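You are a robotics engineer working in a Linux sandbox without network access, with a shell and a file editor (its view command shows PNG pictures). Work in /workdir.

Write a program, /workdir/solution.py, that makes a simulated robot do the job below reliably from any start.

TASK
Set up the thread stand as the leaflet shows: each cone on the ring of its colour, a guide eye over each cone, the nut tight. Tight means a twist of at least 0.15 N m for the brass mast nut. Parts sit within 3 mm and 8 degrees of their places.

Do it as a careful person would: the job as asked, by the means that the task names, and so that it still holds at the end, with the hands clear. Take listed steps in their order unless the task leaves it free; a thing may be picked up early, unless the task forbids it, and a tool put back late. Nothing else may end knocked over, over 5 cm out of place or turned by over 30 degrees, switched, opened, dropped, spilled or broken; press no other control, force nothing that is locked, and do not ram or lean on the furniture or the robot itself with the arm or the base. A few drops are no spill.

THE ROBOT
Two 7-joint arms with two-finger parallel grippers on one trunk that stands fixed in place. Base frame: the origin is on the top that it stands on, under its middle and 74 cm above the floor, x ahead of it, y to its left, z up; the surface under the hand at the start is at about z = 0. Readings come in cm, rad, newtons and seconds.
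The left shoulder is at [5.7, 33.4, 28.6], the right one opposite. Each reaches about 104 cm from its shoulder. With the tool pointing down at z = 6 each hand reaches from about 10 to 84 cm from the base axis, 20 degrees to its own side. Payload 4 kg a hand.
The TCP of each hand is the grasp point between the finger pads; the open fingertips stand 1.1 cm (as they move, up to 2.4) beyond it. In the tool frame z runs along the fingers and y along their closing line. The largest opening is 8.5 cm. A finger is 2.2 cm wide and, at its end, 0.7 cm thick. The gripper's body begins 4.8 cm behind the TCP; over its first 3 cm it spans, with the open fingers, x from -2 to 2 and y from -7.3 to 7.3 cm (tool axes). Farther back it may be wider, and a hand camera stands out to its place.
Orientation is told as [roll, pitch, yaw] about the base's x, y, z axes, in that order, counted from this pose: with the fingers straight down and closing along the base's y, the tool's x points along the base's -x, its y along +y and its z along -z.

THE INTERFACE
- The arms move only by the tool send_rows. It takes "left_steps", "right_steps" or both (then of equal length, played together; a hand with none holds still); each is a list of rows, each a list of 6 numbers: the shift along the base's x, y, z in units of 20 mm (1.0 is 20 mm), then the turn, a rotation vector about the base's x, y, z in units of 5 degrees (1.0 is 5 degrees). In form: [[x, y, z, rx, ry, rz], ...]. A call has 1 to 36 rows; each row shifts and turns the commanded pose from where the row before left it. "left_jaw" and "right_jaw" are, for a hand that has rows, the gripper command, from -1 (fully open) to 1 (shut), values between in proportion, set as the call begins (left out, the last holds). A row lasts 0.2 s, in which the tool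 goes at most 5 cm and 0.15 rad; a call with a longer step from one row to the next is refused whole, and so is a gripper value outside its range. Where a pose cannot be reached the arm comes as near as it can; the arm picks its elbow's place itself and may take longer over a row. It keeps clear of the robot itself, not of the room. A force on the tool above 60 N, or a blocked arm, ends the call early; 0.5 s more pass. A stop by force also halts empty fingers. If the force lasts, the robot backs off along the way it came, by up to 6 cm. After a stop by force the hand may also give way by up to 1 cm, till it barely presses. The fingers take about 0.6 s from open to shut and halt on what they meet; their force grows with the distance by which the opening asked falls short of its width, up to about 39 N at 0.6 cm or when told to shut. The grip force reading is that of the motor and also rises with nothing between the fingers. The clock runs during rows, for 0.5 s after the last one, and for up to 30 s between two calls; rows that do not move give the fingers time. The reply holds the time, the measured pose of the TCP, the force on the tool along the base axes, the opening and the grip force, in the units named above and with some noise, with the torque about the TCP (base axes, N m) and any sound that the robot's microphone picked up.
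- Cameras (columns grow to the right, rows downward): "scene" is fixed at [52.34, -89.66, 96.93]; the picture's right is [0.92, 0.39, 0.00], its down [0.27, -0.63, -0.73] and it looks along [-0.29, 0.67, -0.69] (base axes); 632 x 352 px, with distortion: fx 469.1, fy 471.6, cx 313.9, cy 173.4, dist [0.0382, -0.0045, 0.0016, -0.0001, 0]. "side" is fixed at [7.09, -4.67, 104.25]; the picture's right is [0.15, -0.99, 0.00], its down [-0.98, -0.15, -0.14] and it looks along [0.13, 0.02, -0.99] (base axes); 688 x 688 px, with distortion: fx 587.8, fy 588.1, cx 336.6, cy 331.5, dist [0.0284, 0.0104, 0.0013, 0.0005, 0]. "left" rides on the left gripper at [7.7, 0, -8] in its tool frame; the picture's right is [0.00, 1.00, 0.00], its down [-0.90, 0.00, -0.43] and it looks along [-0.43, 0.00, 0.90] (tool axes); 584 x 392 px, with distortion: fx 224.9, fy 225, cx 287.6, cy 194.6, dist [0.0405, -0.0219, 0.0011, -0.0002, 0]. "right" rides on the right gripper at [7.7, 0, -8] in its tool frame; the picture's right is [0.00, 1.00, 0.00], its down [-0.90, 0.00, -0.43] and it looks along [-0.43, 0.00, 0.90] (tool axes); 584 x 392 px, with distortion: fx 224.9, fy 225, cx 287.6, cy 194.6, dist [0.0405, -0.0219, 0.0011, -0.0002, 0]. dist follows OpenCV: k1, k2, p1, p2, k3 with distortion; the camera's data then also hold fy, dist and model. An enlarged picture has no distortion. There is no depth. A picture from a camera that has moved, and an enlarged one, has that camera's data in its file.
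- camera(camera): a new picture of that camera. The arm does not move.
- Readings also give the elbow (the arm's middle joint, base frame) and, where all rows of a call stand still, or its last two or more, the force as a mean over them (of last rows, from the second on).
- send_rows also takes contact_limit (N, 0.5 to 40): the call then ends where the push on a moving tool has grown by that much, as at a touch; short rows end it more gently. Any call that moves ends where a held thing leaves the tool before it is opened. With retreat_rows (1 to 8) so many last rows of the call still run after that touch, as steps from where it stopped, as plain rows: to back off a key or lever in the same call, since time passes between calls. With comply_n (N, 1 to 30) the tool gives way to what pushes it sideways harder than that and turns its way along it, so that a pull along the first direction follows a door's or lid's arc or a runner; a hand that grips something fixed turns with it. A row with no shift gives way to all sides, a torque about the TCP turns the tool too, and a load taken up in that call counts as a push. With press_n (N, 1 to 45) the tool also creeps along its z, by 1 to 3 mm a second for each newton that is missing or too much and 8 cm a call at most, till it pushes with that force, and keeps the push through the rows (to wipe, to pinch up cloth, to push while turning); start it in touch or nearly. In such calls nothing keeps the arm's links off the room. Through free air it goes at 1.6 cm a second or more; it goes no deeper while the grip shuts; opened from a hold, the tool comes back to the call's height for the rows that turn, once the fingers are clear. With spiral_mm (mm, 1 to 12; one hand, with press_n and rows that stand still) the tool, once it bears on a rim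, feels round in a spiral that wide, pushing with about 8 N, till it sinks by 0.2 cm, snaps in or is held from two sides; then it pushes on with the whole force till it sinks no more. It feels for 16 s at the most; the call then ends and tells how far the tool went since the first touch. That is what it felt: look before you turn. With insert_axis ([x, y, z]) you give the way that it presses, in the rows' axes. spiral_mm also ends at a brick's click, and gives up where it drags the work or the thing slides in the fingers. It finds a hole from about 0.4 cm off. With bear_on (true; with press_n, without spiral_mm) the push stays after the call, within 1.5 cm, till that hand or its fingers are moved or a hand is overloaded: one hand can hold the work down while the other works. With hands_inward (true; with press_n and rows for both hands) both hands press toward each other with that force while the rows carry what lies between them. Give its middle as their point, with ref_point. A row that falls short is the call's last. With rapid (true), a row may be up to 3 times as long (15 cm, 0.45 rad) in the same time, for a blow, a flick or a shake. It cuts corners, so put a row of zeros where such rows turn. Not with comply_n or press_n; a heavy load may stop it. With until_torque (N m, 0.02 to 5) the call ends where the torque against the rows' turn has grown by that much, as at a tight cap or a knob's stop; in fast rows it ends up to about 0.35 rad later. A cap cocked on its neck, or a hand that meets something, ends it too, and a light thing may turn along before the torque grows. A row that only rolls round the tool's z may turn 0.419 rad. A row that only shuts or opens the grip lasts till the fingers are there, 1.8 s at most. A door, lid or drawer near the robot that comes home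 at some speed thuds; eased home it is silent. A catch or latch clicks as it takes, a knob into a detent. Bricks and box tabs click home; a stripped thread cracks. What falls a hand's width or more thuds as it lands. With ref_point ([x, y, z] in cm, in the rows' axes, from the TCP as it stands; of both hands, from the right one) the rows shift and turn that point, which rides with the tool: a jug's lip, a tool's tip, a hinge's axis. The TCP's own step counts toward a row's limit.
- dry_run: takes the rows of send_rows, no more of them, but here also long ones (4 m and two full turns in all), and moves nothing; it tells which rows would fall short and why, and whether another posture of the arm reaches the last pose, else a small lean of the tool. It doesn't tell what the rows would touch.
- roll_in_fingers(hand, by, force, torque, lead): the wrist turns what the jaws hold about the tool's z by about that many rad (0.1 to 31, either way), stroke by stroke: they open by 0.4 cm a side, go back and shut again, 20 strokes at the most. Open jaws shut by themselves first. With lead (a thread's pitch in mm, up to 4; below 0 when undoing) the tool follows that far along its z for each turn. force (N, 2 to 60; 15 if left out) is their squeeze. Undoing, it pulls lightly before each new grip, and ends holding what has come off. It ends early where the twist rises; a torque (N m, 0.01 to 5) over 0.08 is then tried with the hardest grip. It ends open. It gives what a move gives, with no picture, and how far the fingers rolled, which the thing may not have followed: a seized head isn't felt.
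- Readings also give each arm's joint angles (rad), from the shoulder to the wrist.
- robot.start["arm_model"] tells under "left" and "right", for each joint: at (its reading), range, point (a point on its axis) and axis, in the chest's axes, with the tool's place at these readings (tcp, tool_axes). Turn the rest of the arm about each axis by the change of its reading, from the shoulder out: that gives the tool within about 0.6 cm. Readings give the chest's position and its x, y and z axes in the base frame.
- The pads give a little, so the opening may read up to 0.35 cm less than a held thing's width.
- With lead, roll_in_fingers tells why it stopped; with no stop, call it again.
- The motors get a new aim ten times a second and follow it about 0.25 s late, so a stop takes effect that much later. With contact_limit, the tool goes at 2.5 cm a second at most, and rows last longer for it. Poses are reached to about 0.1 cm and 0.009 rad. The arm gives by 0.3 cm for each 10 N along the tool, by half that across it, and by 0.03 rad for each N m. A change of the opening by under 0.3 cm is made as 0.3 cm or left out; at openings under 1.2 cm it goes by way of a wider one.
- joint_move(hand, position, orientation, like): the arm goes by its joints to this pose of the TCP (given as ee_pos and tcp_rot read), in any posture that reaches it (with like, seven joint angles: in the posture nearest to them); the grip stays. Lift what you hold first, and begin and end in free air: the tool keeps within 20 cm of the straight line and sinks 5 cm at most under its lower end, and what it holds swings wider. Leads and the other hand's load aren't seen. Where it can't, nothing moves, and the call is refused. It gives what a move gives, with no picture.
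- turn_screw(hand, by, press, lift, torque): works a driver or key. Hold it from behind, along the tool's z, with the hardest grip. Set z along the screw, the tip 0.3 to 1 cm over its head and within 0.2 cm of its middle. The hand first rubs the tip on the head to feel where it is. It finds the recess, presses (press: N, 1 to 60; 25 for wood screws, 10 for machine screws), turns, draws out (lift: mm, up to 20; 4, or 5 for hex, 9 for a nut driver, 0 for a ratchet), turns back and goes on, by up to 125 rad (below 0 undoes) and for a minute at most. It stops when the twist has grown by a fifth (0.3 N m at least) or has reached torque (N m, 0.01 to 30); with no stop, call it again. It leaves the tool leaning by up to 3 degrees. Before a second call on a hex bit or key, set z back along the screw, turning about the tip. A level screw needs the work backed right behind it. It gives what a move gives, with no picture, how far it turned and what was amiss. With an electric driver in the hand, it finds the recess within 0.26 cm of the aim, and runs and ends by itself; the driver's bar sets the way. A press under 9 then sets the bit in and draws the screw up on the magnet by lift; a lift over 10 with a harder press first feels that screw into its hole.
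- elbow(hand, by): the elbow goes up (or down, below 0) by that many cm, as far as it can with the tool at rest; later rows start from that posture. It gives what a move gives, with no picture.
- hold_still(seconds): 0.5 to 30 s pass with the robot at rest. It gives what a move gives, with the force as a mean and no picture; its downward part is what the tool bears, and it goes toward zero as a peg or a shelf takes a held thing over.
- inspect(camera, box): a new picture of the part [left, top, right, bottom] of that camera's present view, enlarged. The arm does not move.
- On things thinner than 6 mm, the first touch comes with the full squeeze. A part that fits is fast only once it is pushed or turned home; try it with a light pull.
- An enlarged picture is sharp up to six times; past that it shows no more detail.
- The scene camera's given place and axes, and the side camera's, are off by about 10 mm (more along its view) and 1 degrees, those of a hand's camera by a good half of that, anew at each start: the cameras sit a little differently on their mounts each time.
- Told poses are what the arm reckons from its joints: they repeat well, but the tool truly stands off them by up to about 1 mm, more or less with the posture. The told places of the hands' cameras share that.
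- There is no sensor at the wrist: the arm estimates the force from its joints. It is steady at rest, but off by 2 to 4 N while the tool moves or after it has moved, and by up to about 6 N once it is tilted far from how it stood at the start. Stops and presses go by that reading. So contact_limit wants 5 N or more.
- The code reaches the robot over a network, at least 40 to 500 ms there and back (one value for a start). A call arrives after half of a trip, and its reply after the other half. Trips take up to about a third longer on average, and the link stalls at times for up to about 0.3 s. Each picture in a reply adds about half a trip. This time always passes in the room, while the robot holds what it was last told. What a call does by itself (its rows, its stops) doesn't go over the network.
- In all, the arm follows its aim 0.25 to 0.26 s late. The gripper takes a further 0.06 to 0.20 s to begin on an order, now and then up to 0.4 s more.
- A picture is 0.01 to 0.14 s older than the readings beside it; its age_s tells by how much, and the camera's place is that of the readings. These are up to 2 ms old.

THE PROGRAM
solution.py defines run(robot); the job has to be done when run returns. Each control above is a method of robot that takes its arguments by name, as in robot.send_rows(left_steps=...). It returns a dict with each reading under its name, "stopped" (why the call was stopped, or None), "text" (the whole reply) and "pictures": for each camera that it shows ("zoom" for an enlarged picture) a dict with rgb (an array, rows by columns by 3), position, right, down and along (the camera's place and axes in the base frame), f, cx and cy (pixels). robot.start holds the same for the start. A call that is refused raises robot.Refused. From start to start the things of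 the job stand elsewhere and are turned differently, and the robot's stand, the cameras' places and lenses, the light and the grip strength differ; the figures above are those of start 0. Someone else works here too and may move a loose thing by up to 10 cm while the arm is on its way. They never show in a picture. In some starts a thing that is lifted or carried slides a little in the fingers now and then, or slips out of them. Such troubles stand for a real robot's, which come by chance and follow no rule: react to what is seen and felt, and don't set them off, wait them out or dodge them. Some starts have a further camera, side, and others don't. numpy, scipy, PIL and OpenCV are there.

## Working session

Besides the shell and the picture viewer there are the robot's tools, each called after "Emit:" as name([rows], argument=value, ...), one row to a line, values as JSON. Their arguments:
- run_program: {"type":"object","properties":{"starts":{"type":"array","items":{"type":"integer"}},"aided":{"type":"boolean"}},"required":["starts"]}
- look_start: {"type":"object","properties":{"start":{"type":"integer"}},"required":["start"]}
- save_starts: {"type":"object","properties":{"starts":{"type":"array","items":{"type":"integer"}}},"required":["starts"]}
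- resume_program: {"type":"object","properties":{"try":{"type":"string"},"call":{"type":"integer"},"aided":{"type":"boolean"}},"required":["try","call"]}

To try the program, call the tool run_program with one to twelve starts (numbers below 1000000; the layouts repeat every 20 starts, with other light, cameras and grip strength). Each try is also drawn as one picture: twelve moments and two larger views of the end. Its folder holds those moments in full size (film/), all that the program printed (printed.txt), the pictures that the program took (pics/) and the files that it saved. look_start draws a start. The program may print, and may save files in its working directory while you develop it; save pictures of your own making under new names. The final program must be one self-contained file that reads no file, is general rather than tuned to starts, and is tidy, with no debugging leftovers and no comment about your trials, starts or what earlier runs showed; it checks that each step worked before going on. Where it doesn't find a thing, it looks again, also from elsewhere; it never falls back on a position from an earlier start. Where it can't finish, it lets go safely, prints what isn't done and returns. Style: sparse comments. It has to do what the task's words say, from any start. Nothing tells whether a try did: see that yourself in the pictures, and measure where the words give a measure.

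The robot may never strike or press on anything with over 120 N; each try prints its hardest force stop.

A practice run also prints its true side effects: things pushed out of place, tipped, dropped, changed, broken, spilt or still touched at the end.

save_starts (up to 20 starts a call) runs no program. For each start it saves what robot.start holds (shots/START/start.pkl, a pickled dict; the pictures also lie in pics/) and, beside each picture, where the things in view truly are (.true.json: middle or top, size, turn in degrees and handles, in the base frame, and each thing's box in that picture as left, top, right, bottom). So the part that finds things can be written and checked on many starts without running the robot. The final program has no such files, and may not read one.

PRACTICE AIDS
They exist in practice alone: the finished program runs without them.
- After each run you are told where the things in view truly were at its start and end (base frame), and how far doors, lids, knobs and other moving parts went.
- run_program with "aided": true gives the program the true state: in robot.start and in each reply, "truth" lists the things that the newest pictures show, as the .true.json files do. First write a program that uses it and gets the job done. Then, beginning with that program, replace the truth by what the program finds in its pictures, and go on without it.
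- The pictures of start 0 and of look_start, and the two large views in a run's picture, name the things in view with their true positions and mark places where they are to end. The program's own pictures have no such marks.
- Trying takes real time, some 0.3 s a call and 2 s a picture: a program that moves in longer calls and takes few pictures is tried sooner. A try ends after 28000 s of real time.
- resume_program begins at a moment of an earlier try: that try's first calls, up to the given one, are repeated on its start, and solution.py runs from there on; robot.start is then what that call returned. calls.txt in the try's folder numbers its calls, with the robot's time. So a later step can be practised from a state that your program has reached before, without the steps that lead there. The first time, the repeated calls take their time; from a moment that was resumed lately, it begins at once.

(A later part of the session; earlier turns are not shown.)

```bash
cd /workdir/dev; cat src/h_job.py; cat build.py; cat ed.py; cat l.sh; cat grid.py
```

```text
# Handling parts

LEANS = np.radians([0, 8, 15, 22, 29, 36, 44, -8, -15, -22, -30])
SPARE_OPENING = 1.6
TOUCH = 7.0
CARRY_HEIGHT = 4.5

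# Search spans and freedoms for a held part that sits as it was taken, or that has slid.
AS_TAKEN = {"": ([0.3, 0.2, 0, 0, 0, 0], [0.3, 0.3, 0.15, 0.01, 0.03, 0]),
            "washer": ([0.3, 0.2, 0, 0, 0, 0, 0.08], [0.3, 0.3, 0.008, 0.004, 0.004, 0, 0.1]),
            "guide": ([0.3, 0.2, 0, 0, 0, 0.3], [0.3, 0.3, 0.15, 0.01, 0.03, 0.05]),
            "mast": ([0.1, 0.1, 0, 0, 0.012, 0], [0.04, 0.1, 0.02, 0.01, 0.02, 0])}
SLID = ([0.5, 0, 0.6, 0, 0.25, 0], [0, 0, 0.15, 0, 0.03, 0])


def grip_poses(kind, place, yaws, lean):
    """Poses in which the fingertips hold an upright part; a leaning hand takes it nearer to their lower corner."""
    part = KINDS[kind]
    offset = (0.8 if part.height < 1 else 0.6) * np.clip(lean / 0.25, -1, 1)
    poses = np.zeros((len(yaws), 5))
    poses[:, 3], poses[:, 4] = yaws, lean
    tips = place + (part.tips + (1.1 - abs(offset)) * abs(np.sin(lean))) * UP
    poses[:, :3] = tips - tool_axes(poses) @ [-offset, 0, finger_reach(part.width)]
    return poses


def lift_from(kind, place):
    """How far the hand goes up from a grip at this place for the fingers to clear the part, and the part all else."""
    return max(SAFE_HEIGHT - place[2], KINDS[kind].height - KINDS[kind].tips + 2.5, 5.0)


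def load_balls(kind, below):
    """Balls about the TCP that fill a part whose foot hangs `below` under it."""
    ring = circle([0, 0, 0.5 - below], KINDS[kind].radius, 10)
    core = np.linspace([0, 0, 1.2 - below], [0, 0, 0], 6)
    return np.vstack([np.c_[ring, np.full(10, 0.5)], np.c_[core, np.full(6, 1.2)]])


def best_apart(costs, most):
    """Indices of the lowest finite costs, no two of them close together round the circle."""
    picks = []
    for k in np.argsort(costs):
        if np.isfinite(costs[k]) and len(picks) < most and all(abs(wrap(k - other, len(costs))) > 3 for other in picks):
            picks.append(k)
    return picks


class Handler(Scene):
    """Picks up, carries and puts down upright parts."""

    def __init__(self, robot):
        super().__init__(robot)
        self.held = self.hold = self.lean = self.origin = None
        self.way_out = 0.0
        self.vacated, self.last_seen, self.lost_at = [], [], AHEAD
        self.setbacks = Counter()

    def pose_costs(self, arm, poses, lift, obstacles, opening):
        """For each pose, the cost of coming down to it from `lift` above; infinite if that is blocked or out of reach."""
        column = np.concatenate([raised(poses, rise) for rise in (0, 1.5, 3.5, lift / 2, lift)])
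        gap = obstacles.clearance(column, opening).reshape(5, -1).min(0)
        reach = arm.reach_margin(column).reshape(5, -1).min(0)
        parked = Obstacles([], [ball for other in self.resting - {arm} for ball in other.balls()], [])
        twist = arm.to_polar(poses)[:, 3]
        costs = 4 * np.maximum(1.5 - gap, 0) + 0.3 * np.maximum(4 - gap, 0) + np.maximum(3 - reach, 0)
        costs += 3 * ((twist - 2.85) / 2.7) ** 4 + 0.6 * np.maximum(3 - parked.clearance(raised(poses, lift + 4), 8.5), 0)
        return np.where((gap > 0.1) & (reach > 0) & arm.can_take(poses), costs, np.inf)

    def stance_costs(self, arm, thing, lean, without=()):
        """For each of YAWS past the thing's own, the cost of holding it where it stands."""
        poses = grip_poses(thing.kind, thing.place, thing.yaw + YAWS, lean)
        obstacles = self.obstacles(without=[thing, *without], above=thing.place[2] + 0.1)
        costs = self.pose_costs(arm, poses, lift_from(thing.kind, thing.place), obstacles, KINDS[thing.kind].width + SPARE_OPENING)
        return costs + 4 * self.setbacks[(arm, lean, *thing.place // 2)]

    def note_setback(self, arm, lean, place):
        self.setbacks[(arm, lean, *place // 2)] += 1

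    def transfers(self, thing, seat, leans=LEANS):
        """Ways (cost, arm, lean, yaw) to pick the thing up so that it can be put at the seat, the best first."""
        period = KINDS[thing.kind].period or YAWS[1]
        pairs = np.where(np.abs(wrap(YAWS[:, None] - YAWS, period)) < 0.01, 0, np.inf)
        if thing.kind == "mast":
            pairs[np.abs(wrap(YAWS, SIXTH)) > 0.01] = np.inf
        ways = []
        for arm, lean in product(self.arms, leans):
            picks = self.stance_costs(arm, thing, lean)
            if np.isfinite(picks).any():
                twists = [arm.to_polar(grip_poses(end.kind, end.place, end.yaw + YAWS, lean))[:, 3] for end in (thing, seat)]
                costs = pairs + self.stance_costs(arm, seat, lean, [thing]) + 0.3 * np.abs(twists[0][:, None] - twists[1])
                costs = costs.min(1) + picks + max(9 * lean, -14 * lean) + 1.5 * (arm in self.resting)
                costs += 0.2 * np.abs(twists[0] - arm.to_polar(arm.pose)[3])
                ways += [(costs[k], arm, lean, thing.yaw + YAWS[k]) for k in best_apart(costs, 3)]
        return sorted(ways, key=lambda way: way[0])

    def free_spots(self, thing):
        """Places with room for the thing, where parts have stood or round the base; near and roomy ones first."""
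        spots = np.vstack([*self.vacated, *(circle(self.base.place, radius, 24) for radius in (15, 19, 23))])
        gaps = self.obstacles(without=[thing]).gap(spots + 0.3 * UP) - KINDS[thing.kind].radius
        costs = 0.1 * np.linalg.norm(spots[:, :2] - thing.place[:2], axis=1) - np.minimum(gaps, 4)
        costs[:len(self.vacated)] -= 2
        return [Thing(thing.kind, spots[k], thing.yaw, thing.colour) for k in np.argsort(costs) if gaps[k] > 1.0]

    def relays(self, thing, seat, leans):
        """Ways (cost, transfers, spot) to move the thing to a spot from which it can go to the seat, the best first."""
        relays = []
        for spot in self.free_spots(thing)[:30]:
            second = self.transfers(spot, seat, leans)
            first = second and self.transfers(thing, spot)
            if first:
                relays.append((first[0][0] + second[0][0] + 3, first, spot))
        return sorted(relays, key=lambda relay: relay[0])

    def look_down_on(self, arm, thing, load=(), yaws=YAWS, lean=0.0, turn=0.0):
        """Bring the camera straight over a thing, with the hand turned by about `turn`."""
        camera = thing.place * [1, 1, 0] + max(thing.place[2] + KINDS[thing.kind].height + 16.5, SAFE_HEIGHT + 11) * UP
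        poses = np.array([arm.camera_pose(camera, yaw, lean) for yaw in yaws])
        obstacles = self.obstacles(arm, [self.held])
        turning = np.abs(arm.to_polar(poses)[:, 3] - arm.to_polar(arm.pose)[3] - turn)
        costs = np.where(arm.can_take(poses) & (obstacles.clearance(poses, arm.opening, load) > 1.5), turning, np.inf)
        return any(arm.travel(poses[k], obstacles, load, floor=poses[k, 2]) for k in best_apart(costs, 3))

    def seen_from_above(self, arm, thing, test):
        """Whether the test passes in one of three views down on the thing."""
        return any(self.look_down_on(arm, thing, turn=turn) and test(arm, thing) for turn in (0, 1.5, -3))

    def look_again_at(self, place):
        self.last_seen.append(place)
        self.lost_at = place

    def forget(self, thing):
        self.things = [other for other in self.things if other is not thing and (thing.kind, other.kind) != ("mast", "block")]
        self.look_again_at(thing.place)

    def lose(self, thing, how="is not where it was"):
        self.forget(thing)
        raise Trouble(f"the {thing.kind} {how}")

    def hover_over(self, thing, ways):
        """Bring a hand over the thing in the first of the ways that its arm can go; gives that way."""
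        lift = lift_from(thing.kind, thing.place)
        for cost, arm, lean, yaw in ways[:8]:
            self.use(arm)
            if not arm.mount.any() and thing.kind != "mast":
                self.calibrate(arm, thing, 1.5)
            grip = grip_poses(thing.kind, thing.place, [yaw], lean)[0]
            dbg("pick", thing.kind, thing.place, arm.name, np.degrees([lean, yaw]), "cost %.1f" % cost)
            if arm.travel(raised(grip, lift), self.obstacles(arm), floor=SAFE_HEIGHT + 2.5,
                          then=raised(grip, np.linspace(lift, 0, 4)[:, None]), opening=KINDS[thing.kind].width + SPARE_OPENING):
                self.way_out = grip[2] + lift
                return arm, lean, yaw
            self.note_setback(arm, lean, thing.place)
        raise Trouble(f"no arm gets to the {thing.kind}")

    def close_on(self, arm, kind):
        """Shut the fingers on a part; where their opening does not bear it out, they open again."""
        part = KINDS[kind]
        arm.set_jaws(part.width - part.squeeze)
        if arm.emptied:
            arm.set_jaws(part.width - part.squeeze)
        dbg("  gripped", arm.opening, arm.read("grasp_force"))
        if part.narrowest < arm.opening < part.width + 0.5:
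            return True
        arm.set_jaws(part.width + SPARE_OPENING)
        return False

    def pick(self, thing, ways):
        """Take the thing and lift it; gives the arm that holds it."""
        kind, planned = KINDS[thing.kind], thing.place
        arm, lean, yaw = self.hover_over(thing, ways)
        lift = lift_from(thing.kind, thing.place)
        if thing.kind == "mast" and not self.fit(arm, thing, 0.3):
            self.lose(thing)
        for rise, span in ((min(lift, kind.height - kind.tips + 1.5), 1.5), (0, 0.5)):
            if thing.kind != "mast" and not self.measure(arm, thing, span, just_seen=not rise):
                self.note_setback(arm, lean, thing.place)
                self.lose(thing)
            if apart(thing.place, planned) > 1.0:
                raise Trouble(f"the {thing.kind} has been moved")
            grip = grip_poses(thing.kind, thing.place, [yaw], lean)[0]
            if rise:
                arm.slide(raised(grip, lift))
            if not arm.slide(raised(grip, rise), contact_limit=TOUCH):
                self.note_setback(arm, lean, thing.place)
                raise Trouble(f"the hand met something on its way to the {thing.kind}")
        if not self.close_on(arm, thing.kind):
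            self.note_setback(arm, lean, thing.place)
            raise Trouble(f"the fingers got no hold of the {thing.kind}")
        self.held, self.lean, self.origin = thing, lean, replace(thing)
        self.hold = Frame((thing.place - arm.place) @ arm.axes,
                          arm.axes.T @ turn_matrix((thing.yaw if kind.period == THIRD else yaw) * UP))
        if thing.kind == "washer":
            self.hold.axes[:, 1] *= 1 - kind.squeeze / kind.width
        self.vacated += [thing.place] * int(thing.place[2] == 0)
        arm.shift_to(grip[2] + CARRY_HEIGHT, 0.9)
        if thing.kind == "washer":
            self.check_hold(arm, look=True)
        else:
            self.confirm_hold(arm)
        return arm

    def cover(self, arm, thing):
        if self.held:
            self.held.place = self.held_frame(arm).place
        return super().cover(arm, thing)

    def held_frame(self, arm):
        return Frame(arm.place + arm.axes @ self.hold.place, arm.axes @ self.hold.axes)

    def check_hold(self, arm, look=False):
        self.held.place = self.held_frame(arm).place
        doubtful, arm.emptied = look or arm.emptied, False
        if arm.opening < KINDS[self.held.kind].narrowest or doubtful and not self.measure_hold(arm):
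            thing, self.held = self.held, None
            DROP(self, arm, thing)
            arm.set_jaws(KINDS[thing.kind].width + SPARE_OPENING)
            self.note_setback(arm, self.lean, thing.place * [1, 1, 0])
            self.lose(thing, "slipped out of the fingers")

    def confirm_hold(self, arm):
        self.check_hold(arm)
        if not self.measure_hold(arm):
            raise Trouble(f"the {self.held.kind} does not sit right in the fingers")

    def measure_hold(self, arm):
        """See how the part sits in the fingers now; a poor picture leaves what a clear one has shown."""
        thing, guess = self.held, self.held_frame(arm)
        kind, outline = KINDS[thing.kind], OUTLINES["held mast" if thing.kind == "mast" else thing.kind]
        if thing.kind == "mast":
            views = [arm.look_at(guess.points(np.array([[0, 0, z]])), margin) for z, margin in ((1.0, 2.5), (MAST_LENGTH - 1, 2.0))]
        else:
            views = [arm.look_at(guess.points(outline[:, :3]), 0.8)]
        best, (span, freedom) = Frame(guess.place, guess.axes), AS_TAKEN.get(thing.kind, AS_TAKEN[""])
        for more_span, more_freedom in ((0, 0), np.pad(SLID, ((0, 0), (0, len(span) - 6)))):
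            frame = fit_outline(views, outline, guess, np.add(span, more_span), np.add(freedom, more_freedom),
                                self.cover(arm, thing), kind.tips + 0.4)
            dbg("  hold", thing.kind, (frame.place - guess.place) @ guess.axes, turn_between(guess.axes / np.linalg.norm(guess.axes, axis=0), frame.axes / np.linalg.norm(frame.axes, axis=0)) @ guess.axes * 1000, "sq %.2f" % (np.linalg.norm(frame.axes[:, 1]) * kind.width), "match %.2f" % frame.match, TRUE(thing, frame))
            between_fingers = (guess.place - frame.place) @ guess.axes[:, 2] < kind.height - kind.tips - 0.1
            if between_fingers and frame.match > best.match + 0.08:
                best = frame
            if best.match > 0.88:
                break
        if best.match > max(LEAST_MATCH.get(thing.kind, 0.62), self.hold.match - 0.25):
            self.hold = Frame((best.place - arm.place) @ arm.axes, arm.axes.T @ best.axes, best.match)
        # The bright mast hardly shows against a pale ground; the opening tells that it is there.
        return thing.kind == "mast" or self.hold.match > 0 and best.match > 0.5

    def pose_for(self, arm, seat, yaw=None):
        """The hand's pose that stands the held part upright at the seat, turned as near to `yaw` as it may be."""
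        pose = np.r_[0, 0, 0, arm.pose[3] if yaw is None else yaw, 0]
        pose[4] = np.arctan2(self.hold.axes[0, 2], -self.hold.axes[2, 2])
        period = KINDS[seat.kind].period
        if period:
            pose[3] += wrap(seat.yaw - Frame(pose[:3], tool_axes(pose) @ self.hold.axes).yaw, period)
        pose[:3] = seat.place - tool_axes(pose) @ self.hold.place
        return pose

    def let_down(self, arm, route, obstacles, load, lowest):
        """The route lowered wherever the table is known to be free, so that a part that slips has not far to fall."""
        path = np.vstack([arm.pose, route])
        heights = path[:, 2].copy()
        free = np.array([0 < k < len(route) and self.is_scanned(circle(pose[:3], 7, 8)) for k, pose in enumerate(path)])
        for z in np.arange(lowest, heights.max())[::-1]:
            trial = at_height(path, np.minimum(path[:, 2], z))
            free &= (obstacles.clearance(trial, arm.opening, load) > 2.5) & (arm.reach_margin(trial) > 1)
            heights[free] = trial[free, 2]
        rows_apart = np.abs(np.arange(len(path)) - np.arange(len(path))[:, None])
        path = at_height(path, np.minimum(path[:, 2], (heights - 3 * np.maximum(rows_apart - 1, 0)).max(1)))
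        moving = np.abs(wrap(np.diff(path, axis=0))).max(1) > 0.002
        dbg("    let down", path[1:][moving, 2] - lowest + CARRY_HEIGHT)
        return path[1:][moving] if moving.any() else route

    def carry(self, arm, seat, above=CARRY_HEIGHT):
        """Bring the held part over the seat."""
        thing, lift = self.held, lift_from(seat.kind, seat.place)
        costs = self.stance_costs(arm, seat, self.lean, [thing])
        poses = np.array([self.pose_for(arm, seat, seat.yaw + yaw) for yaw in YAWS])
        costs = costs[np.round((poses[:, 3] - seat.yaw) / YAWS[1]).astype(int) % len(YAWS)]
        costs += 0.3 * np.abs(arm.to_polar(poses)[:, 3] - arm.to_polar(arm.pose)[3]) + np.abs(poses[:, 3] - seat.yaw - YAWS)
        below = poses[0, 2] - seat.place[2]
        obstacles, load = self.obstacles(arm, [thing]), load_balls(seat.kind, below)
        for k in best_apart(costs, 4):
            arrived = arm.travel(raised(poses[k], above), obstacles, load, floor=SAFE_HEIGHT + below,
                                 then=raised(poses[k], np.linspace(0, lift, 4)[:, None]),
                                 reshape=lambda route: self.let_down(arm, route, obstacles, load, CARRY_HEIGHT + below))
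            self.check_hold(arm)
            if arrived:
                self.way_out = poses[k, 2] + lift
                return True
        self.note_setback(arm, self.lean, seat.place)
        return False

    def let_go(self, arm):
        """Open the fingers where the part stands and go straight up."""
        thing, self.held = self.held, None
        arm.set_jaws(KINDS[thing.kind].width + 1.2)
        self.back_out()

    def back_out(self):
        if self.way_out > self.arm.pose[2]:
            self.arm.shift_to(self.way_out)
        self.way_out = 0.0

    def put_aside(self, arm, spots):
        """Stand the held part on the table at the first of the spots that the arm gets to."""
        thing = self.held
        spot = next((spot for spot in spots[:30] if self.carry(arm, spot)), None)
        if not spot:
            raise Trouble(f"there is no place to put the {thing.kind} down")
        seen = self.measure_hold(arm)
        pose = self.pose_for(arm, spot)
        arm.slide(np.r_[pose[:2], arm.pose[2], pose[3:]])
        if arm.slide(raised(pose, 1.5), contact_limit=TOUCH):
            arm.slide(raised(pose, -0.05), 0.3, contact_limit=TOUCH)
        self.check_hold(arm)
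        self.let_go(arm)
        thing.place, thing.yaw = spot.place, spot.yaw
        if not seen:
            self.forget(thing)


import glob,os,re,sys
final='final' in sys.argv
fs=sorted(glob.glob('/workdir/dev/src/*.py'))
code=''.join(open(f).read() for f in fs if not (final and os.path.basename(f).startswith(('y_','z_'))))
if final:
    code=''.join(l for l in code.splitlines(True) if not re.match(r'\s*(dbg|FEAT|SHOW|PEEK|DROP|STATE|DRY|LIE)\(',l)).replace('SPY(robot)','robot').replace('RESTORE(job) or ','').replace('RESTORED() or ','')
if 'resume' in sys.argv:
    import base64
    f=glob.glob('/workdir/runs/%s/state%s.pkl'%tuple(sys.argv[2:4]))[0]
    code=code.replace('_SAVED = None','_SAVED = %r'%base64.b64encode(open(f,'rb').read())).replace('start["pictures"][name]\n        self.mount','start["pictures"].get(name)\n        self.mount')
compile(code,'solution.py','exec')
open('/workdir/solution.py','w').write(code); print(len(code.splitlines()),'lines')
def sub(p,*pairs):
    p='/workdir/dev/src/'+p
    s=open(p).read()
    for a,b in pairs:
        assert s.count(a)==1,(p,a,s.count(a))
        s=s.replace(a,b)
    open(p,'w').write(s)
#!/bin/bash
# l.sh run from-pattern lines
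grep -m1 -A${3:-40} "$2" /workdir/runs/$1*/dbg.txt | sed 's/miss \[[^]]*\] \[[^]]*\] //; s/ sag .* j \[[^]]*\]//' | cut -c1-${W:-190}
import cv2,numpy as np,sys,glob
# grid.py cols file...
c=int(sys.argv[1]); ims=[cv2.resize(cv2.imread(glob.glob('/workdir/runs/'+f)[0]),(584*2//max(c,2),392*2//max(c,2))) for f in sys.argv[2:]]
ims+=[ims[0]*0]*(-len(ims)%c)
cv2.imwrite('/tmp/a.png',np.vstack([np.hstack(ims[k:k+c]) for k in range(0,len(ims),c)]))
```

```bash
cd /workdir/dev; cat src/a_head.py src/b_view.py src/c_parts.py src/d_fit.py; cat src/g_scene.py
```

```text
"""Set up the thread stand: washers, holders, cones, mast, guide and nut, in the leaflet's order.

Lengths are in cm, angles in rad. A hand's pose is (x, y, z, yaw, lean), lean being a turn about the closing line.
"""
from collections import Counter
from dataclasses import dataclass, replace
from itertools import islice, product

import cv2
import numpy as np
from scipy.optimize import least_squares
from scipy.spatial.transform import Rotation

HANDS = {"left": 1, "right": -1}
UP = np.array([0.0, 0.0, 1.0])
FINGERS_DOWN = np.diag([-1.0, 1.0, -1.0])
HAND_CAMERA = np.array([7.7, 0.0, -8.0])
THIRD = 2 * np.pi / 3
SIXTH = np.pi / 3

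RING_COLOURS = ("blue", "red", "yellow")
DISC_TOP, DISC_RADIUS = 1.4, 9.4
RING_RADII = (2.2, 3.485)
PIN_CIRCLE, PIN_TOP = 5.4, 5.4
SOCKET_TOP, SOCKET_FLOOR, SOCKET_FLATS = 4.0, 1.4, 1.226
MAST_LENGTH, MAST_SHOULDER, MAST_FLATS, MAST_FOOT_IN_BLOCK = 18.65, 16.0, 1.2, 0.8
LEAFLET_WIDTH, LEAFLET_RUN, LEAFLET_HEIGHT, LEAFLET_DEPTH = 42.0, 14.2, 26.5, 19.3


class Trouble(Exception):
    """A step did not work."""


def heading(angle):
    return np.stack([np.cos(angle), np.sin(angle), np.zeros_like(angle, dtype=float)], -1)


def wrap(angle, period=2 * np.pi):
    return (angle + period / 2) % period - period / 2


def apart(a, b):
    return float(np.hypot(a[0] - b[0], a[1] - b[1]))


def turn_matrix(vector):
    return Rotation.from_rotvec(vector).as_matrix()


def turn_between(start, end):
    return Rotation.from_matrix(end @ start.T).as_rotvec()


def tool_axes(pose):
    pose = np.asarray(pose, float)
    return Rotation.from_euler("yz", pose[..., [4, 3]]).as_matrix() @ FINGERS_DOWN


def finger_reach(opening):
    """How far the fingertips stand beyond the TCP."""
    return np.sqrt(5.68**2 - (opening / 2 - 0.55) ** 2) - 3.22


# Pictures


class View:
    """A picture and its camera; `mount` corrects the told place and axes in the camera's own frame."""

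    def __init__(self, picture, mount=None):
        self.rgb = cv2.GaussianBlur(np.asarray(picture["rgb"], np.float32), (0, 0), 0.7)
        self.size = np.array(self.rgb.shape[1::-1])
        self.focal = np.array([picture["f"], picture.get("fy", picture["f"])])
        self.middle = np.array([picture["cx"], picture["cy"]])
        self.lens = np.array(picture.get("dist", np.zeros(5)), float)
        self.told_place = np.array(picture["position"], float)
        axes = np.column_stack([picture["right"], picture["down"], picture["along"]])
        self.told_axes = Rotation.from_matrix(axes).as_matrix()
        self.remount(np.zeros(6) if mount is None else mount)

    def remount(self, mount):
        self.place = self.told_place + self.told_axes @ mount[:3]
        self.axes = self.told_axes @ turn_matrix(mount[3:])
        return self

    def project(self, points):
        local = (np.asarray(points, float) - self.place) @ self.axes
        flat = local[..., :2] / np.maximum(local[..., 2:], 1e-3)
        if self.lens.any():
            k1, k2, p1, p2 = self.lens[:4]
            a, b = flat[..., 0], flat[..., 1]
            r2 = np.minimum(a * a + b * b, 3.0)
            gain = 1 + k1 * r2 + k2 * r2 * r2
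            flat = np.stack([a * gain + 2 * p1 * a * b + p2 * (r2 + 2 * a * a),
                             b * gain + p1 * (r2 + 2 * b * b) + 2 * p2 * a * b], -1)
        return flat * self.focal + self.middle

    def on_level(self, pixels, z):
        flat = (np.asarray(pixels, float) - self.middle) / self.focal
        rays = np.concatenate([flat, np.ones(flat.shape[:-1] + (1,))], -1) @ self.axes.T
        return self.place + rays * (self.place[2] - z) / np.maximum(-rays[..., 2:], 0.05)

    def inside(self, pixels, border=1):
        return ((pixels >= border) & (pixels <= self.size - 1 - border)).all(-1)

    def sample(self, pixels, image=None):
        """Image values at the pixels; NaN outside the picture."""
        image = self.rgb if image is None else image
        flat = np.clip(pixels, -9, 9999).astype(np.float32).reshape(-1, 2)
        padded = np.resize(flat, (len(flat) // 512 + 1, 512, 2))
        values = cv2.remap(image, padded, None, cv2.INTER_LINEAR, borderValue=(np.nan,) * 4)
        return values.reshape((-1,) + image.shape[2:])[:len(flat)].reshape(pixels.shape[:-1] + image.shape[2:])

    def pixels_per_cm(self, point):
        return self.focal[0] / max((point - self.place) @ self.axes[:, 2], 1.0)


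# The parts
#
# An outline has a row for each edge point: place, tangent, outward normal, facing and shade. Facing 1 shows only
# from the side that it faces, -1 only from behind. Shade 1 is lighter inside, -1 darker. 0 is either.


def circle(centre, radius, count=16):
    return np.asarray(centre, float) + radius * heading(np.arange(count) * 2 * np.pi / count)


def rim(radius, z, facing=0, shade=0, centre=(0, 0, 0), count=40):
    normals = circle([0, 0, 0], 1, count)
    return np.c_[centre + radius * normals + z * UP, np.cross(UP, normals), normals, [[facing, shade]] * count]


def ridge(start, end, normal, facing=0, shade=0, count=6):
    along = np.subtract(end, start) / np.linalg.norm(np.subtract(end, start))
    return np.c_[np.linspace(start, end, count + 2)[1:-1], [[*along, *normal, facing, shade]] * count]


def polygon(sides, flats, z, facing=0, shade=0, count=6):
    corners = circle(z * UP, flats / 2 / np.cos(np.pi / sides), sides)
    return np.vstack([ridge(corners[k - 1], corners[k], heading((2 * k - 1) * np.pi / sides), facing, shade, count)
                      for k in range(sides)])


PINS = circle([0, 0, 0], PIN_CIRCLE, 3)
OUTLINES = {
    "washer": [rim(2.695, 0.71, -1, -1, count=60), rim(2.7, 0.1, 1, -1, count=60), rim(0.473, 0.81, count=20)],
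    "holder": [rim(0.441, 3.4, 0, -1), rim(1.355, 3.4), rim(1.856, 0.02, 1)],
    "cone": [rim(1.038, 10, 0, -1), rim(1.258, 10, -1, 1), rim(1.318, 8.9, 1), rim(2.1, 8.69, 1), rim(2.828, 0.88, 1)],
    "guide": [rim(1.3, 1.515, -1, -1), polygon(6, 0.95, 1.6, count=3),
              *(rim(0.46, 0.53, 0, 1, pin, 20) for pin in PINS), *(rim(0.227, 0.59, 0, -1, pin, 12) for pin in PINS)],
    "nut": [rim(0.322, 1.45, 0, -1, count=30), rim(1.2, 1.45, count=50)],
    "block": [polygon(4, 6.45, 0.75, -1, count=12), polygon(4, 6.45, 0.05, 1, count=12), rim(1.9, 3.55, 1, count=30)],
    "mast": [polygon(6, MAST_FLATS, MAST_SHOULDER), rim(0.2, MAST_LENGTH, count=16)],
    "base": [*(rim(radius, DISC_TOP, 0, shade, pin, 48) for pin in PINS for radius, shade in zip(RING_RADII, (1, -1))),
             rim(9.405, 1.1, -1, 1, count=90), polygon(6, SOCKET_FLATS, SOCKET_TOP, 0, -1, 4)],
    "held mast": [rim(0.2, MAST_LENGTH, 1, 1, count=24), rim(0.2, MAST_LENGTH, -1, count=24), polygon(6, MAST_FLATS, 0.2, 1, count=10),
                  *(ridge([-0.346, 0.6 * side, 0.3], [-0.346, 0.6 * side, 12], [-0.5, 0.866 * side, 0], count=20)
                    for side in (-1, 1))],
}
OUTLINES = {name: np.vstack(rows) for name, rows in OUTLINES.items()}


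@dataclass
class Kind:
    """`posts` are the (radius, top) that fill it, `period` its turn symmetry (0 if round); it is gripped with the
    fingertips at height `tips`, where it is `width` wide, by asking for an opening `squeeze` less than that."""
    posts: list
    period: float = 0.0
    tips: float = 0.0
    width: float = 0.0
    squeeze: float = 1.0

    @property
    def height(self):
        return self.posts[-1][1]

    @property
    def radius(self):
        return self.posts[0][0]

    @property
    def narrowest(self):
        """A smaller opening means empty fingers; that of soft felt tells nothing."""
        return self.width - 0.8 if self.height > 1 else 0.0


KINDS = {
    "washer": Kind([(2.7, 0.8)], 0, 0.18, 5.4, 0.55),
    "holder": Kind([(1.85, 1.7), (1.6, 3.4)], 0, 1.2, 3.55),
    "cone": Kind([(2.85, 4.5), (2.5, 9), (1.3, 10)], 0, 6.0, 4.8),
    "mast": Kind([(0.75, MAST_LENGTH)], SIXTH, 13.6, MAST_FLATS),
    "guide": Kind([(6.2, 0.6), (1.3, 1.6)], THIRD, 0.7, 2.6),
    "nut": Kind([(1.3, 1.45)], 0, 0.35, 2.6),
    "block": Kind([(4.6, 0.8), (1.9, 3.6)], np.pi / 2),
    "base": Kind([(DISC_RADIUS, DISC_TOP), (1.45, SOCKET_TOP)], THIRD),
}


@dataclass(eq=False)
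class Thing:
    """A thing standing upright with the middle of its foot at `place`."""
    kind: str
    place: np.ndarray
    yaw: float = 0.0
    colour: str = ""
    score: float = 0.0

    @property
    def axes(self):
        return turn_matrix(self.yaw * UP)

    def posts(self):
        x, y, z = self.place
        posts = [(x, y, radius, z if z > PIN_TOP else 0, z + top) for radius, top in KINDS[self.kind].posts]
        if self.kind == "base":
            posts += [(*pin[:2], 0.4, 0, PIN_TOP) for pin in self.place + PINS @ self.axes.T]
        return posts


# Fitting outlines

FINEST_STEP = 0.1


@dataclass
class Frame:
    """Where an outline lies; `match` is the share of its visible edge points that the pictures bear out."""
    place: np.ndarray
    axes: np.ndarray
    match: float = 0.0

    @property
    def yaw(self):
        return float(np.arctan2(self.axes[1, 0], self.axes[0, 0]))

    def moved(self, twists, pivot=0.0):
        """Shifted, turned about the point at height `pivot`, and stretched along y, all in its own axes."""
        axes = self.axes @ turn_matrix(twists[..., 3:6]) * (1 + twists[..., None, 6:] * [0, 1, 0])
        return Frame(self.place + (twists[..., :3] + pivot * UP) @ self.axes.T - pivot * axes[..., 2], axes)

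    def points(self, local):
        return self.place[..., None, :] + local @ np.swapaxes(self.axes, -1, -2)


def visible_rows(view, outline, frame, cover):
    points, normals = frame.points(outline[:, :3]), outline[:, 6:9] @ frame.axes.T
    rays = view.place - points
    lengths = np.linalg.norm(rays, axis=1, keepdims=True)
    level = rays - np.outer(rays @ frame.axes[:, 2], frame.axes[:, 2])
    facing = np.sum(normals * level, 1) / np.maximum(np.linalg.norm(level, axis=1), 1e-6)
    shows = ((outline[:, 9] == 0) | (outline[:, 9] * facing > 0.05)) & view.inside(view.project(points), 4)
    steps = np.linspace(0, 1, 48)[:, None, None] ** 1.5 * (lengths - 4.3) + 0.3
    return outline[shows & (cover.gap(points + steps * rays / lengths).min(0) > 0)]


def outline_contrast(view, rows, frames, width):
    inside, outside = (log_colours(view, frames.points(rows[:, :3] + way * width * rows[:, 6:9])) for way in (-1, 1))
    change = np.nan_to_num(inside - outside)
    contrast = np.where(rows[:, 10] == 0, np.abs(change).max(-1), (change * rows[:, 10:11]).max(-1))
    return np.minimum(contrast, 0.5).mean(1)


def search_outline(views, visible, frame, span, pivot):
    """The frame within `span` (three shifts, three turns, a stretch) at which the outline has the most contrast."""
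    offsets = np.vstack(visible)[:, :3] - pivot * UP
    levers = np.r_[1, 1, 1, [np.linalg.norm(np.cross(axis, offsets), axis=1).max() for axis in np.eye(3)], np.abs(offsets[:, 1]).max()]
    step = FINEST_STEP
    while np.prod(2 * np.ceil(span * levers / step) + 1) > 4000:
        step *= 1.25
    counts = np.ceil(span * levers / step)
    guesses = np.array(list(product(*(np.arange(-count, count + 1) for count in counts)))) * step / levers
    nudges = np.array(list(product(*((-1, 0, 1) if count else (0,) for count in counts)))) / levers
    while True:
        frames = frame.moved(guesses, pivot)
        scores = sum(outline_contrast(view, rows[::len(rows) // 120 + 1], frames, 0.8 * step)
                     for view, rows in zip(views, visible) if len(rows))
        if step < 0.7 * FINEST_STEP:
            return frame.moved(guesses[scores.argmax()], pivot)
        step /= 2
        guesses = (guesses[np.argsort(-scores)[:8], None] + nudges * step).reshape(-1, 7)


def find_edges(view, rows, frame, window):
    """For each row the strongest edge within `window` pixels: of the clear ones the points, pixels and normals."""
    pixels, ahead, outward = (view.project(frame.points(rows[:, :3] + 0.01 * way)) for way in (0, rows[:, 3:6], rows[:, 6:9]))
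    normals = (ahead - pixels)[:, ::-1] * [1, -1]
    normals *= (np.sign(np.sum(normals * (outward - pixels), 1)) / np.linalg.norm(normals, axis=1))[:, None]
    along = normals[:, ::-1] * [1, -1]
    offsets = np.arange(-window - 1.5, window + 1.6, 0.5)
    line = pixels[:, None] + offsets[:, None] * normals[:, None]
    colours = np.mean([view.sample(line + shift * along[:, None]) for shift in (-1.5, 0, 1.5)], axis=0)
    change = np.nan_to_num(colours[:, :-4] - colours[:, 4:])
    strength = np.linalg.norm(change, axis=2) * ((change.max(2) + change.min(2)) * rows[:, 10:11] >= 0)
    peak = (strength[:, 1:-1] >= strength[:, :-2]) & (strength[:, 1:-1] > strength[:, 2:])
    best = (peak * strength[:, 1:-1] / (1 + (offsets[3:-3] / window) ** 2)).argmax(1)
    every = np.arange(len(rows))
    before, top, after = (strength[every, best + k] for k in range(3))
    found = offsets[best + 3] + 0.25 * np.clip((before - after) / np.minimum(before - 2 * top + after, -1e-6), -1, 1)
    clear = peak[every, best] & (top > 2.5 + 0.04 * np.nan_to_num(colours[every, best + 3]).mean(1))
    return rows[clear, :3], (pixels + found[:, None] * normals)[clear], normals[clear]


def edge_misses(views, edges, frame):
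    return np.concatenate([np.sum((view.project(frame.points(points)) - pixels) * normals, 1)
                           for view, (points, pixels, normals) in zip(views, edges)])


def soften(misses, softness):
    """Residuals in which stray edges count little, and many edge points as a few dozen."""
    return np.sign(misses) * np.sqrt(np.log1p((misses / softness) ** 2) * 40 / max(len(misses), 40))


def refine_outline(views, visible, frame, freedom, pivot):
    basis = np.diag(freedom)[freedom > 0]
    sharpness = np.mean([view.pixels_per_cm(frame.place + pivot * UP) for view in views])
    shares = np.zeros(len(basis))
    for reach in (0.1, 0.05, 0.025, 0):
        window = np.ceil(max(reach * sharpness, 3))
        edges = [find_edges(view, rows, frame.moved(shares @ basis, pivot), window) for view, rows in zip(views, visible)]
        shares = least_squares(lambda trial: np.r_[soften(edge_misses(views, edges, frame.moved(trial @ basis, pivot)), window / 4), trial],
                               shares, max_nfev=15).x
    fitted = frame.moved(shares @ basis, pivot)
    close = np.abs(edge_misses(views, edges, fitted)) < 0.8 + 0.012 * sharpness
    fitted.match = close.sum() / sum(len(rows) for rows in visible)
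    SHOW(views, visible, fitted, edges)
    return fitted


def fit_mount(views, edges, frame, turn_freedom):
    """A thing's frame and the camera's mount that agree best with its edges in several views, and the miss in pixels."""
    def unpack(shares):
        return frame.moved(np.r_[shares[:2], 0, 0, 0, turn_freedom * shares[2], 0]), shares[3:] * np.repeat([1.0, 0.015], 3)

    def misses(fitted, mount):
        return edge_misses([view.remount(mount) for view in views], edges, fitted)

    best = unpack(least_squares(lambda shares: np.r_[misses(*unpack(shares)), shares], np.zeros(9), loss="soft_l1").x)
    return *best, float(np.median(np.abs(misses(*best))))


def fit_outline(views, outline, frame, span, freedom, cover, pivot=0.0):
    """Search within `span`, then fit to the edges; `freedom` tells how far each shift and turn is likely to go."""
    for stage, limits in ((search_outline, span), (refine_outline, freedom)):
        visible = [visible_rows(view, outline, frame, cover) for view in views]
        if len(visible[0]) < 16:
            return Frame(frame.place, frame.axes)
        frame = stage(views, visible, frame, np.r_[limits, 0.0][:7], pivot)
    return frame


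# Knowing where things are

SAFE_HEIGHT = 13.5
AHEAD = np.array([24.0, 0, 0])
YAWS = np.arange(48) * 2 * np.pi / 48
NEAREST_FIRST = np.array(sorted(wrap(YAWS[::4]), key=abs))
TILES = [[x, y, x + 219, y + 147] for x, y in product((0, 182, 365), (0, 105))]
LOOKOUTS = [[(31, 18, 42, 0, 0), (25, 19, 36, 0, 0.28)],
            [(36, 52, 42, 0.8, 0), (44, 6, 42, 0, 0.2), (8, 14, 36, -1.5, 0.2), (16, 62, 42, 1.5, 0.1), (52, 34, 42, 0, 0.3)]]
CALIBRATION_VIEWS = [(0.7, (1, 9, 33)), (2.1, (-13, -9, 36)), (3.5, (-12, 9, 32)), (4.9, (1, -9, 34))]
LEAST_MATCH = {"base": 0.55, "block": 0.55, "cone": 0.5, "mast": 0.6}


class Scene:
    """What is known of the table, and the ways to look at it."""

    def __init__(self, robot):
        self.rig = Rig(robot)
        self.arms = [Arm(self.rig, name) for name in HANDS]
        self.base, self.base_in_doubt = Thing("base", AHEAD), True
        self.things, self.riders, self.leaflets = [self.base], [], []
        self.arm, self.resting = None, set()
        self.scanned = []

    def obstacles(self, arm=None, without=(), above=0.0):
        posts = [post for thing in self.things if thing not in without for post in thing.posts() if post[4] > above]
        balls = [ball for other in self.arms if arm and other is not arm for ball in other.balls()]
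        return Obstacles(ROBOT_POSTS + posts, balls, self.leaflets)

    def cover(self, arm, thing):
        """What may hide the thing from the arm's camera."""
        around = self.obstacles(without=[thing], above=thing.place[2] + 0.1)
        balls = hand_balls(arm.opening)
        return Obstacles(around.posts, np.c_[arm.place + balls[:, :3] @ arm.axes.T, balls[:, 3]], [])

    def go_to_any(self, arm, poses, margin=2.0):
        """Take the first of the poses that is clear and in reach."""
        poses, obstacles = np.array(poses, float), self.obstacles(arm)
        fit = arm.can_take(poses) & (obstacles.clearance(poses, 8.5) > margin)
        return any(arm.travel(pose, obstacles, floor=SAFE_HEIGHT + 2.5) for pose in poses[fit][:5])

    def rest(self, arm):
        """Park the arm high up, away from the work and from the wall."""
        if arm in self.resting:
            return
        twist = np.clip(arm.to_polar(arm.pose)[3], 1.0, 4.5)
        polar = np.array(list(product((30, 22), arm.side * np.radians([-25, -10, 10, 35, 55, 80, 110]), (42, 54), (twist, 1.5, 3, 4.5), [0])))
        poses = arm.from_polar(polar)
        away = np.linalg.norm(poses[:, :3] - self.base.place, axis=1)
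        costs = np.abs(polar[:, 3] - twist) + 2 * np.abs(polar[:, 1] - arm.side) + 0.2 * polar[:, 2] - 0.05 * polar[:, 0]
        costs -= 0.5 * np.minimum(away, 55) + 2 * np.minimum(self.obstacles(arm).clearance(poses, 8.5), 8)
        poses, bearings = poses[np.argsort(costs)], polar[np.argsort(costs), 1]
        if not any(self.go_to_any(arm, poses[bearings == bearing], 3.0) for bearing in dict.fromkeys(bearings)):
            raise Trouble(f"the {arm.name} arm has no way out")
        self.resting.add(arm)

    def use(self, arm):
        self.rest(next(other for other in self.arms if other is not arm))
        self.resting.discard(arm)
        self.arm = arm
        if not (arm.calibrated or self.base_in_doubt) and apart(arm.shoulder, self.base.place) < 68:
            arm.calibrated = self.calibrate(arm, self.base, 5.0)
            if not arm.calibrated:
                self.base_in_doubt = True
                raise Trouble("the base was not seen well enough to set the camera by")

    def calibrate(self, arm, thing, span):
        """Fit the camera's true place on the hand to pictures of a thing from four sides; tells whether they agree."""
        views, edges, outline = [], [], OUTLINES[thing.kind]
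        turning = 0.1 * (KINDS[thing.kind].period > 0)
        bearing = np.arctan2(*(thing.place - arm.shoulder)[1::-1])
        for twist, offset in sorted(CALIBRATION_VIEWS, reverse=bool(arm.to_polar(arm.pose)[3] > 2.8)):
            yaws = bearing + arm.side * (twist + np.array([0, 0.3, -0.3]))
            poses = [arm.camera_pose(thing.place + turn_matrix(yaw * UP) @ (offset * np.array([1, mirror, 1])) + rise * UP, yaw)
                     for rise in (0, 7) for mirror in (1, -1) for yaw in yaws]
            if self.go_to_any(arm, poses):
                frame, cover = Frame(thing.place, thing.axes), self.cover(arm, thing)
                view = arm.look_at(frame.points(outline[:, :3]), span)
                frame = fit_outline([view], outline, frame, [span, span, 0.6 * (span < 3), 0, 0, turning * span / 2],
                                    [1, 1, 1.5, 0.02, 0.02, turning], cover)
                dbg("  calibration view", thing.kind, "match %.2f" % frame.match, TRUE(thing, frame))
                if frame.match > LEAST_MATCH.get(thing.kind, 0.62):
                    views.append(view)
                    edges.append(find_edges(view, visible_rows(view, outline, frame, cover), frame, 3))
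                    self.note(thing, frame)
                    span = 2.0
        if len(views) < 2:
            return False
        frame, mount, spread = fit_mount(views, edges, Frame(thing.place, thing.axes), turning)
        dbg("  mount", arm.name, mount[:3], mount[3:] * 1000, len(views), "spread %.2f" % spread, TRUE(thing, frame))
        if spread < 0.6:
            self.note(thing, frame)
            arm.mount = mount
        return spread < 0.6

    def fit(self, arm, thing, span, rise=0.0, just_seen=False):
        """Where the thing stands, within `span` cm of where it is thought to, or None."""
        frame, outline = Frame(thing.place, thing.axes), OUTLINES[thing.kind]
        period = KINDS[thing.kind].period
        view = arm.look_at(frame.points(outline[:, :3]), span + 0.5)
        turn = min(period / 2, {"base": 0.25 * span, "guide": 0.3}.get(thing.kind, period))
        depth, rise = (0.3 * (rise > 0.25), rise) if arm.calibrated else (1.2, 1.5)
        frame = fit_outline([view], outline, frame, [span, span, depth, 0, 0, turn],
                            [1, 1, rise, 0, 0, 0.1 * (period > 0)], self.cover(arm, thing))
        dbg("  fit", thing.kind, thing.colour, frame.place, "yaw %.3f match %.2f" % (frame.yaw, frame.match), TRUE(thing, frame))
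        if thing.kind == "cone" and cone_colour(view, frame.place + KINDS["cone"].height * UP)[0] != thing.colour:
            return None
        confirmed = just_seen and apart(frame.place, thing.place) < 0.15
        return frame if frame.match > (0.45 if confirmed else LEAST_MATCH.get(thing.kind, 0.62)) else None

    def note(self, thing, frame):
        if thing is self.base:
            self.move_base(frame.place, frame.yaw)
        else:
            thing.place, thing.yaw = np.r_[frame.place[:2], thing.place[2]], frame.yaw

    def measure(self, arm, thing, span, rise=0.0, just_seen=False):
        frame = self.fit(arm, thing, span, rise, just_seen)
        if frame:
            self.note(thing, frame)
        return frame is not None

    def is_new(self, found, camera):
        room = Obstacles(ROBOT_POSTS, [], self.leaflets)
        if room.gap(np.linspace(found.place + KINDS[found.kind].height * UP, camera, 30)).min() < -1.2:
            return False
        if found.kind in BODIES and apart(found.place, self.base.place) < DISC_RADIUS + KINDS[found.kind].radius - 0.5:
            return False
        return all(apart(found.place, thing.place) > 0.8 * max(KINDS[thing.kind].radius, KINDS[found.kind].radius) + 1
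                   for thing in self.things)

    def scan(self, arm, kinds):
        """Add the things of these kinds that the arm's camera shows from where it is."""
        views = [arm.picture(box) for box in TILES]
        self.scanned += [view.on_level(view.size * CORNERS, KINDS["cone"].height)[:, :2].astype(np.float32) for view in views]
        found = [thing for view in views for kind in kinds for thing in FINDERS[kind](view)]
        refuted = []
        for thing in sorted(found, key=lambda thing: (-KINDS[thing.kind].height, -thing.score)):
            doubts = sum(other.kind == thing.kind and apart(other.place, thing.place) < 1 for other in refuted)
            if not doubts and self.is_new(thing, views[0].place):
                (self.things if self.measure(arm, thing, 0.8) else refuted).append(thing)

    def is_scanned(self, points):
        return all(any(cv2.pointPolygonTest(area, (x, y), False) >= 0 for area in self.scanned) for x, y, _ in points)

    def look_round(self, place):
        """Bring a camera over the surroundings of a place; gives its arm, or None."""
        for arm in sorted(self.arms, key=lambda arm: apart(arm.shoulder, place) + 25 * (arm in self.resting)):
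            self.use(arm)
            poses = [arm.camera_pose(place * [1, 1, 0] + height * UP - back * heading(yaw), yaw, lean)
                     for height, back, lean in ((36, 7, 0), (44, 8, 0), (36, 16, -0.2), (36, -3, 0.3)) for yaw in arm.pose[3] + NEAREST_FIRST]
            if self.go_to_any(arm, poses, 3.0):
                return arm

    def lookouts(self, near):
        """Bring the cameras to one lookout after another; yields the arm that is there."""
        for lookouts, arm in product(LOOKOUTS, sorted(self.arms, key=lambda arm: apart(arm.shoulder, near))):
            for x, y, z, yaw, lean in lookouts:
                self.use(arm)
                poses = [(x - back, arm.side * y, z, arm.side * (yaw + turn), lean) for back in (0, 6) for turn in (0, 0.6, 1.2)]
                dbg("lookout", arm.name, x, y)
                if self.go_to_any(arm, poses, 4.0):
                    yield arm

    def move_base(self, place, yaw):
        """Note a new pose of the base, for it and for what is fitted on it."""
        old_place, turn = self.base.place, wrap(yaw - self.base.yaw, THIRD)
        for thing in (self.base, *self.riders):
            thing.place = place * [1, 1, 0] + turn_matrix(turn * UP) @ (thing.place - old_place)
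            thing.yaw += turn

    def spot_base(self, arm):
        """Whether the arm's camera shows the base, where it was or anywhere else."""
        known = Thing("base", self.base.place, self.base.yaw)
        for guess in (*sorted(find_bases(arm.picture()), key=lambda base: -base.score), known):
            self.move_base(guess.place, guess.yaw)
            if self.measure(arm, self.base, 1.5):
                return True
        return False

    def find_base(self):
        doubted, self.base_in_doubt = self.base.place, True
        arm = self.look_round(doubted)
        if not (arm and self.spot_base(arm) or any(self.spot_base(arm) for arm in self.lookouts(doubted))):
            raise Trouble("the base was not found")
        self.base_in_doubt = False

    def all_of(self, kind):
        return [thing for thing in self.things if thing.kind == kind]

    def find_leaflets(self, near):
        views = [View(self.rig.call("camera", camera=name)["pictures"][name]) for name in self.rig.robot.start["pictures"]]
        leaflet, score = find_leaflet(views, near)
        dbg("leaflet", np.array(leaflet), "%.2f" % score, TRUE_LEAFLET(leaflet))
        if score > 0.8:
            self.leaflets = [leaflet] + [other for other in self.leaflets if apart(other, leaflet) > LEAFLET_WIDTH / 2]
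```

```bash
cd /workdir/dev; python3 grid.py 2 026_start354/fit033a.jpg 026_start355/fit041a.jpg 026_start355/fit044a.jpg 026_start357/fit025a.jpg
```

```text
(no output)
```

View /tmp/a.png

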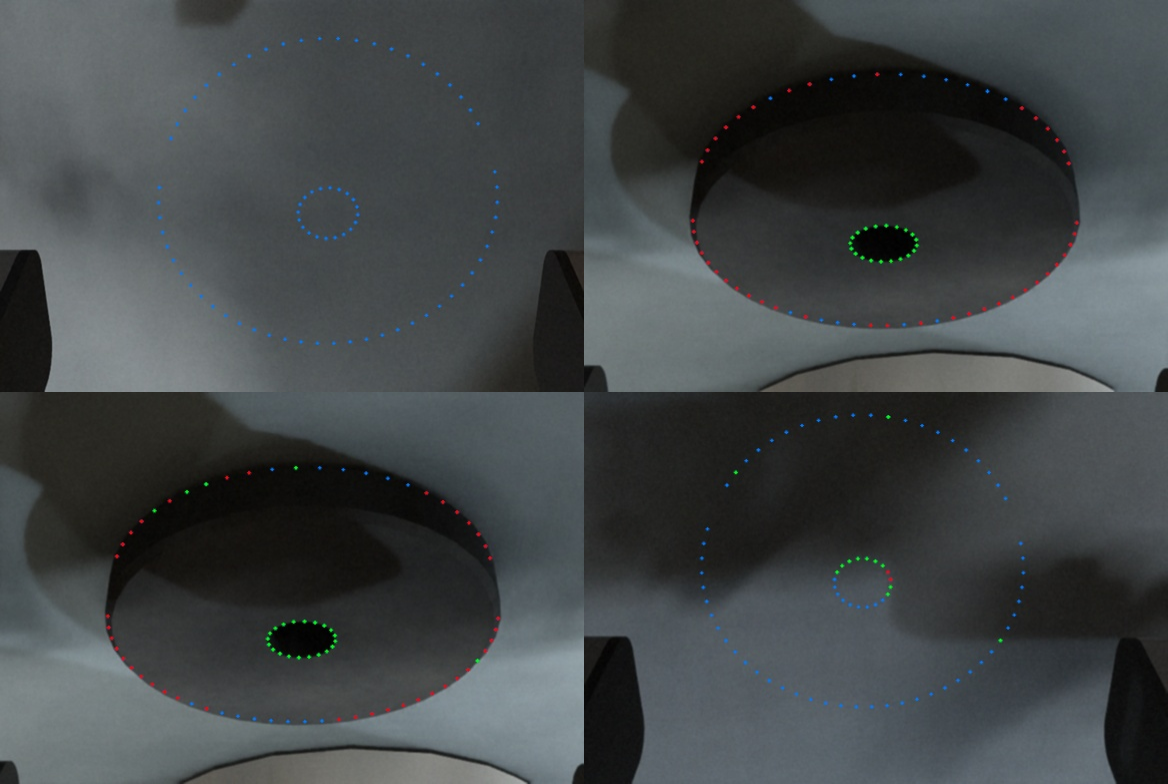

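```bash
cd /workdir; grep -n -B14 -A6 "TROUBLE" runs/026_start355/dbg.txt | sed 's/miss \[[^]]*\] \[[^]]*\] //; s/ sag .* j \[[^]]*\]//' | cut -c1-200 | head -80; grep -n "mount" runs/026_start355/dbg.txt
```

```text
95-  hold washer [0.11,0.04,-0.] [0.59,-0.44,-0.] sq 4.95 match 0.90 #38 c121
96-    move right [31.69,2.77,8.1,-1.09,-0.] F [-1.2,-1.,1.2] o 4.93  
97-    move right [31.69,2.77,3.4,-1.09,-0.] F [-0.7,-1.,1.5] o 4.93 stopped in row 19 (right hand): the force on the tool changed by as much as was asked; the commanded pose now lies on the row's lin
98-  inserted: short -0.05 F [-0.7,-1.,1.5]
99-    move right [31.69,2.77,3.65,-1.09,-0.] F [-0.9,-1.1,1.4] o 6.6  
100-    move right [31.69,2.77,15.8,-1.09,-0.] F [-0.4,-0.5,-0.7] o 6.6  
101-  fit washer  [31.73,2.95,1.36] yaw -0.438 match 0.99 #39 c126
102-STEP washer 157.7 c126 real 174
103-pick washer [15.55,32.21,0.] right [-30.,165.] cost 10.0
104-    move right [15.86,32.13,16.,-3.4,-0.52] F [1.,-3.2,-1.9] o 7.0  
105-  fit washer  [15.55,31.93,0.] yaw 0.000 match 1.00 #40 c129
106-    move right [15.86,31.85,15.99,2.88,-0.52] F [1.3,-1.3,-1.4] o 7.0  
107-    move right [15.86,31.85,4.61,2.88,-0.52] F [0.3,-1.1,0.6] o 7.0  
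108-  fit washer  [15.39,31.94,0.] yaw 0.000 match 0.29 #41 c132
109:TROUBLE the washer is not where it was
110-    move right [15.85,31.84,15.99,2.88,-0.52] F [0.1,-1.7,-1.8] o 7.0  
111-STEP washer 171.2 c133 real 186
112-    move right [23.34,-58.09,42.,-5.46,0.] F [-0.7,-0.9,0.8] o 7.0  
113-    move left [18.16,25.58,29.69,1.96,-0.2] F [-1.,-1.,0.5] o 8.53  
114-  fit washer  [15.52,32.02,0.] yaw 0.000 match 0.92 #42 c144
115-    move left [23.58,57.2,42.,3.46,0.] F [-0.2,0.7,0.] o 8.53  
116-pick washer [15.52,32.02,0.] right [-30.,165.] cost 11.0
117-    move right [15.83,31.93,16.,-3.4,-0.52] F [0.3,-2.3,-1.7] o 7.0  
118-  fit washer  [15.53,31.95,0.] yaw 0.000 match 1.00 #43 c149
119-    move right [15.84,31.86,15.99,2.88,-0.52] F [0.,-2.4,-1.9] o 7.0  
120-    move right [15.84,31.86,4.61,2.88,-0.52] F [1.2,-2.6,0.4] o 7.0  
121-  fit washer  [15.43,31.95,0.] yaw 0.000 match 0.41 #44 c152
122:TROUBLE the washer is not where it was
123-    move right [15.83,31.87,15.99,2.88,-0.52] F [0.5,-1.8,-2.9] o 7.0  
124-STEP washer 210.0 c153 real 223
125-    move right [23.34,-58.09,42.,-5.46,0.] F [-1.1,0.,-0.3] o 7.0  
126-    move left [22.05,34.09,29.69,3.46,-0.2] F [-0.2,0.9,-0.4] o 8.53  
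127-  fit washer  [15.49,31.87,0.] yaw 0.000 match 0.94 #45 c164
128-  fit washer  [6.83,37.84,0.] yaw 0.000 match 0.09 #46 c165
13:  mount right [-0.3,0.2,0.71] [-2.83,-9.12,-3.17] 4 spread 0.19 #4 c19
42:  mount left [-0.63,0.21,0.32] [-1.51,0.94,0.25] 4 spread 0.22 #22 c64
```

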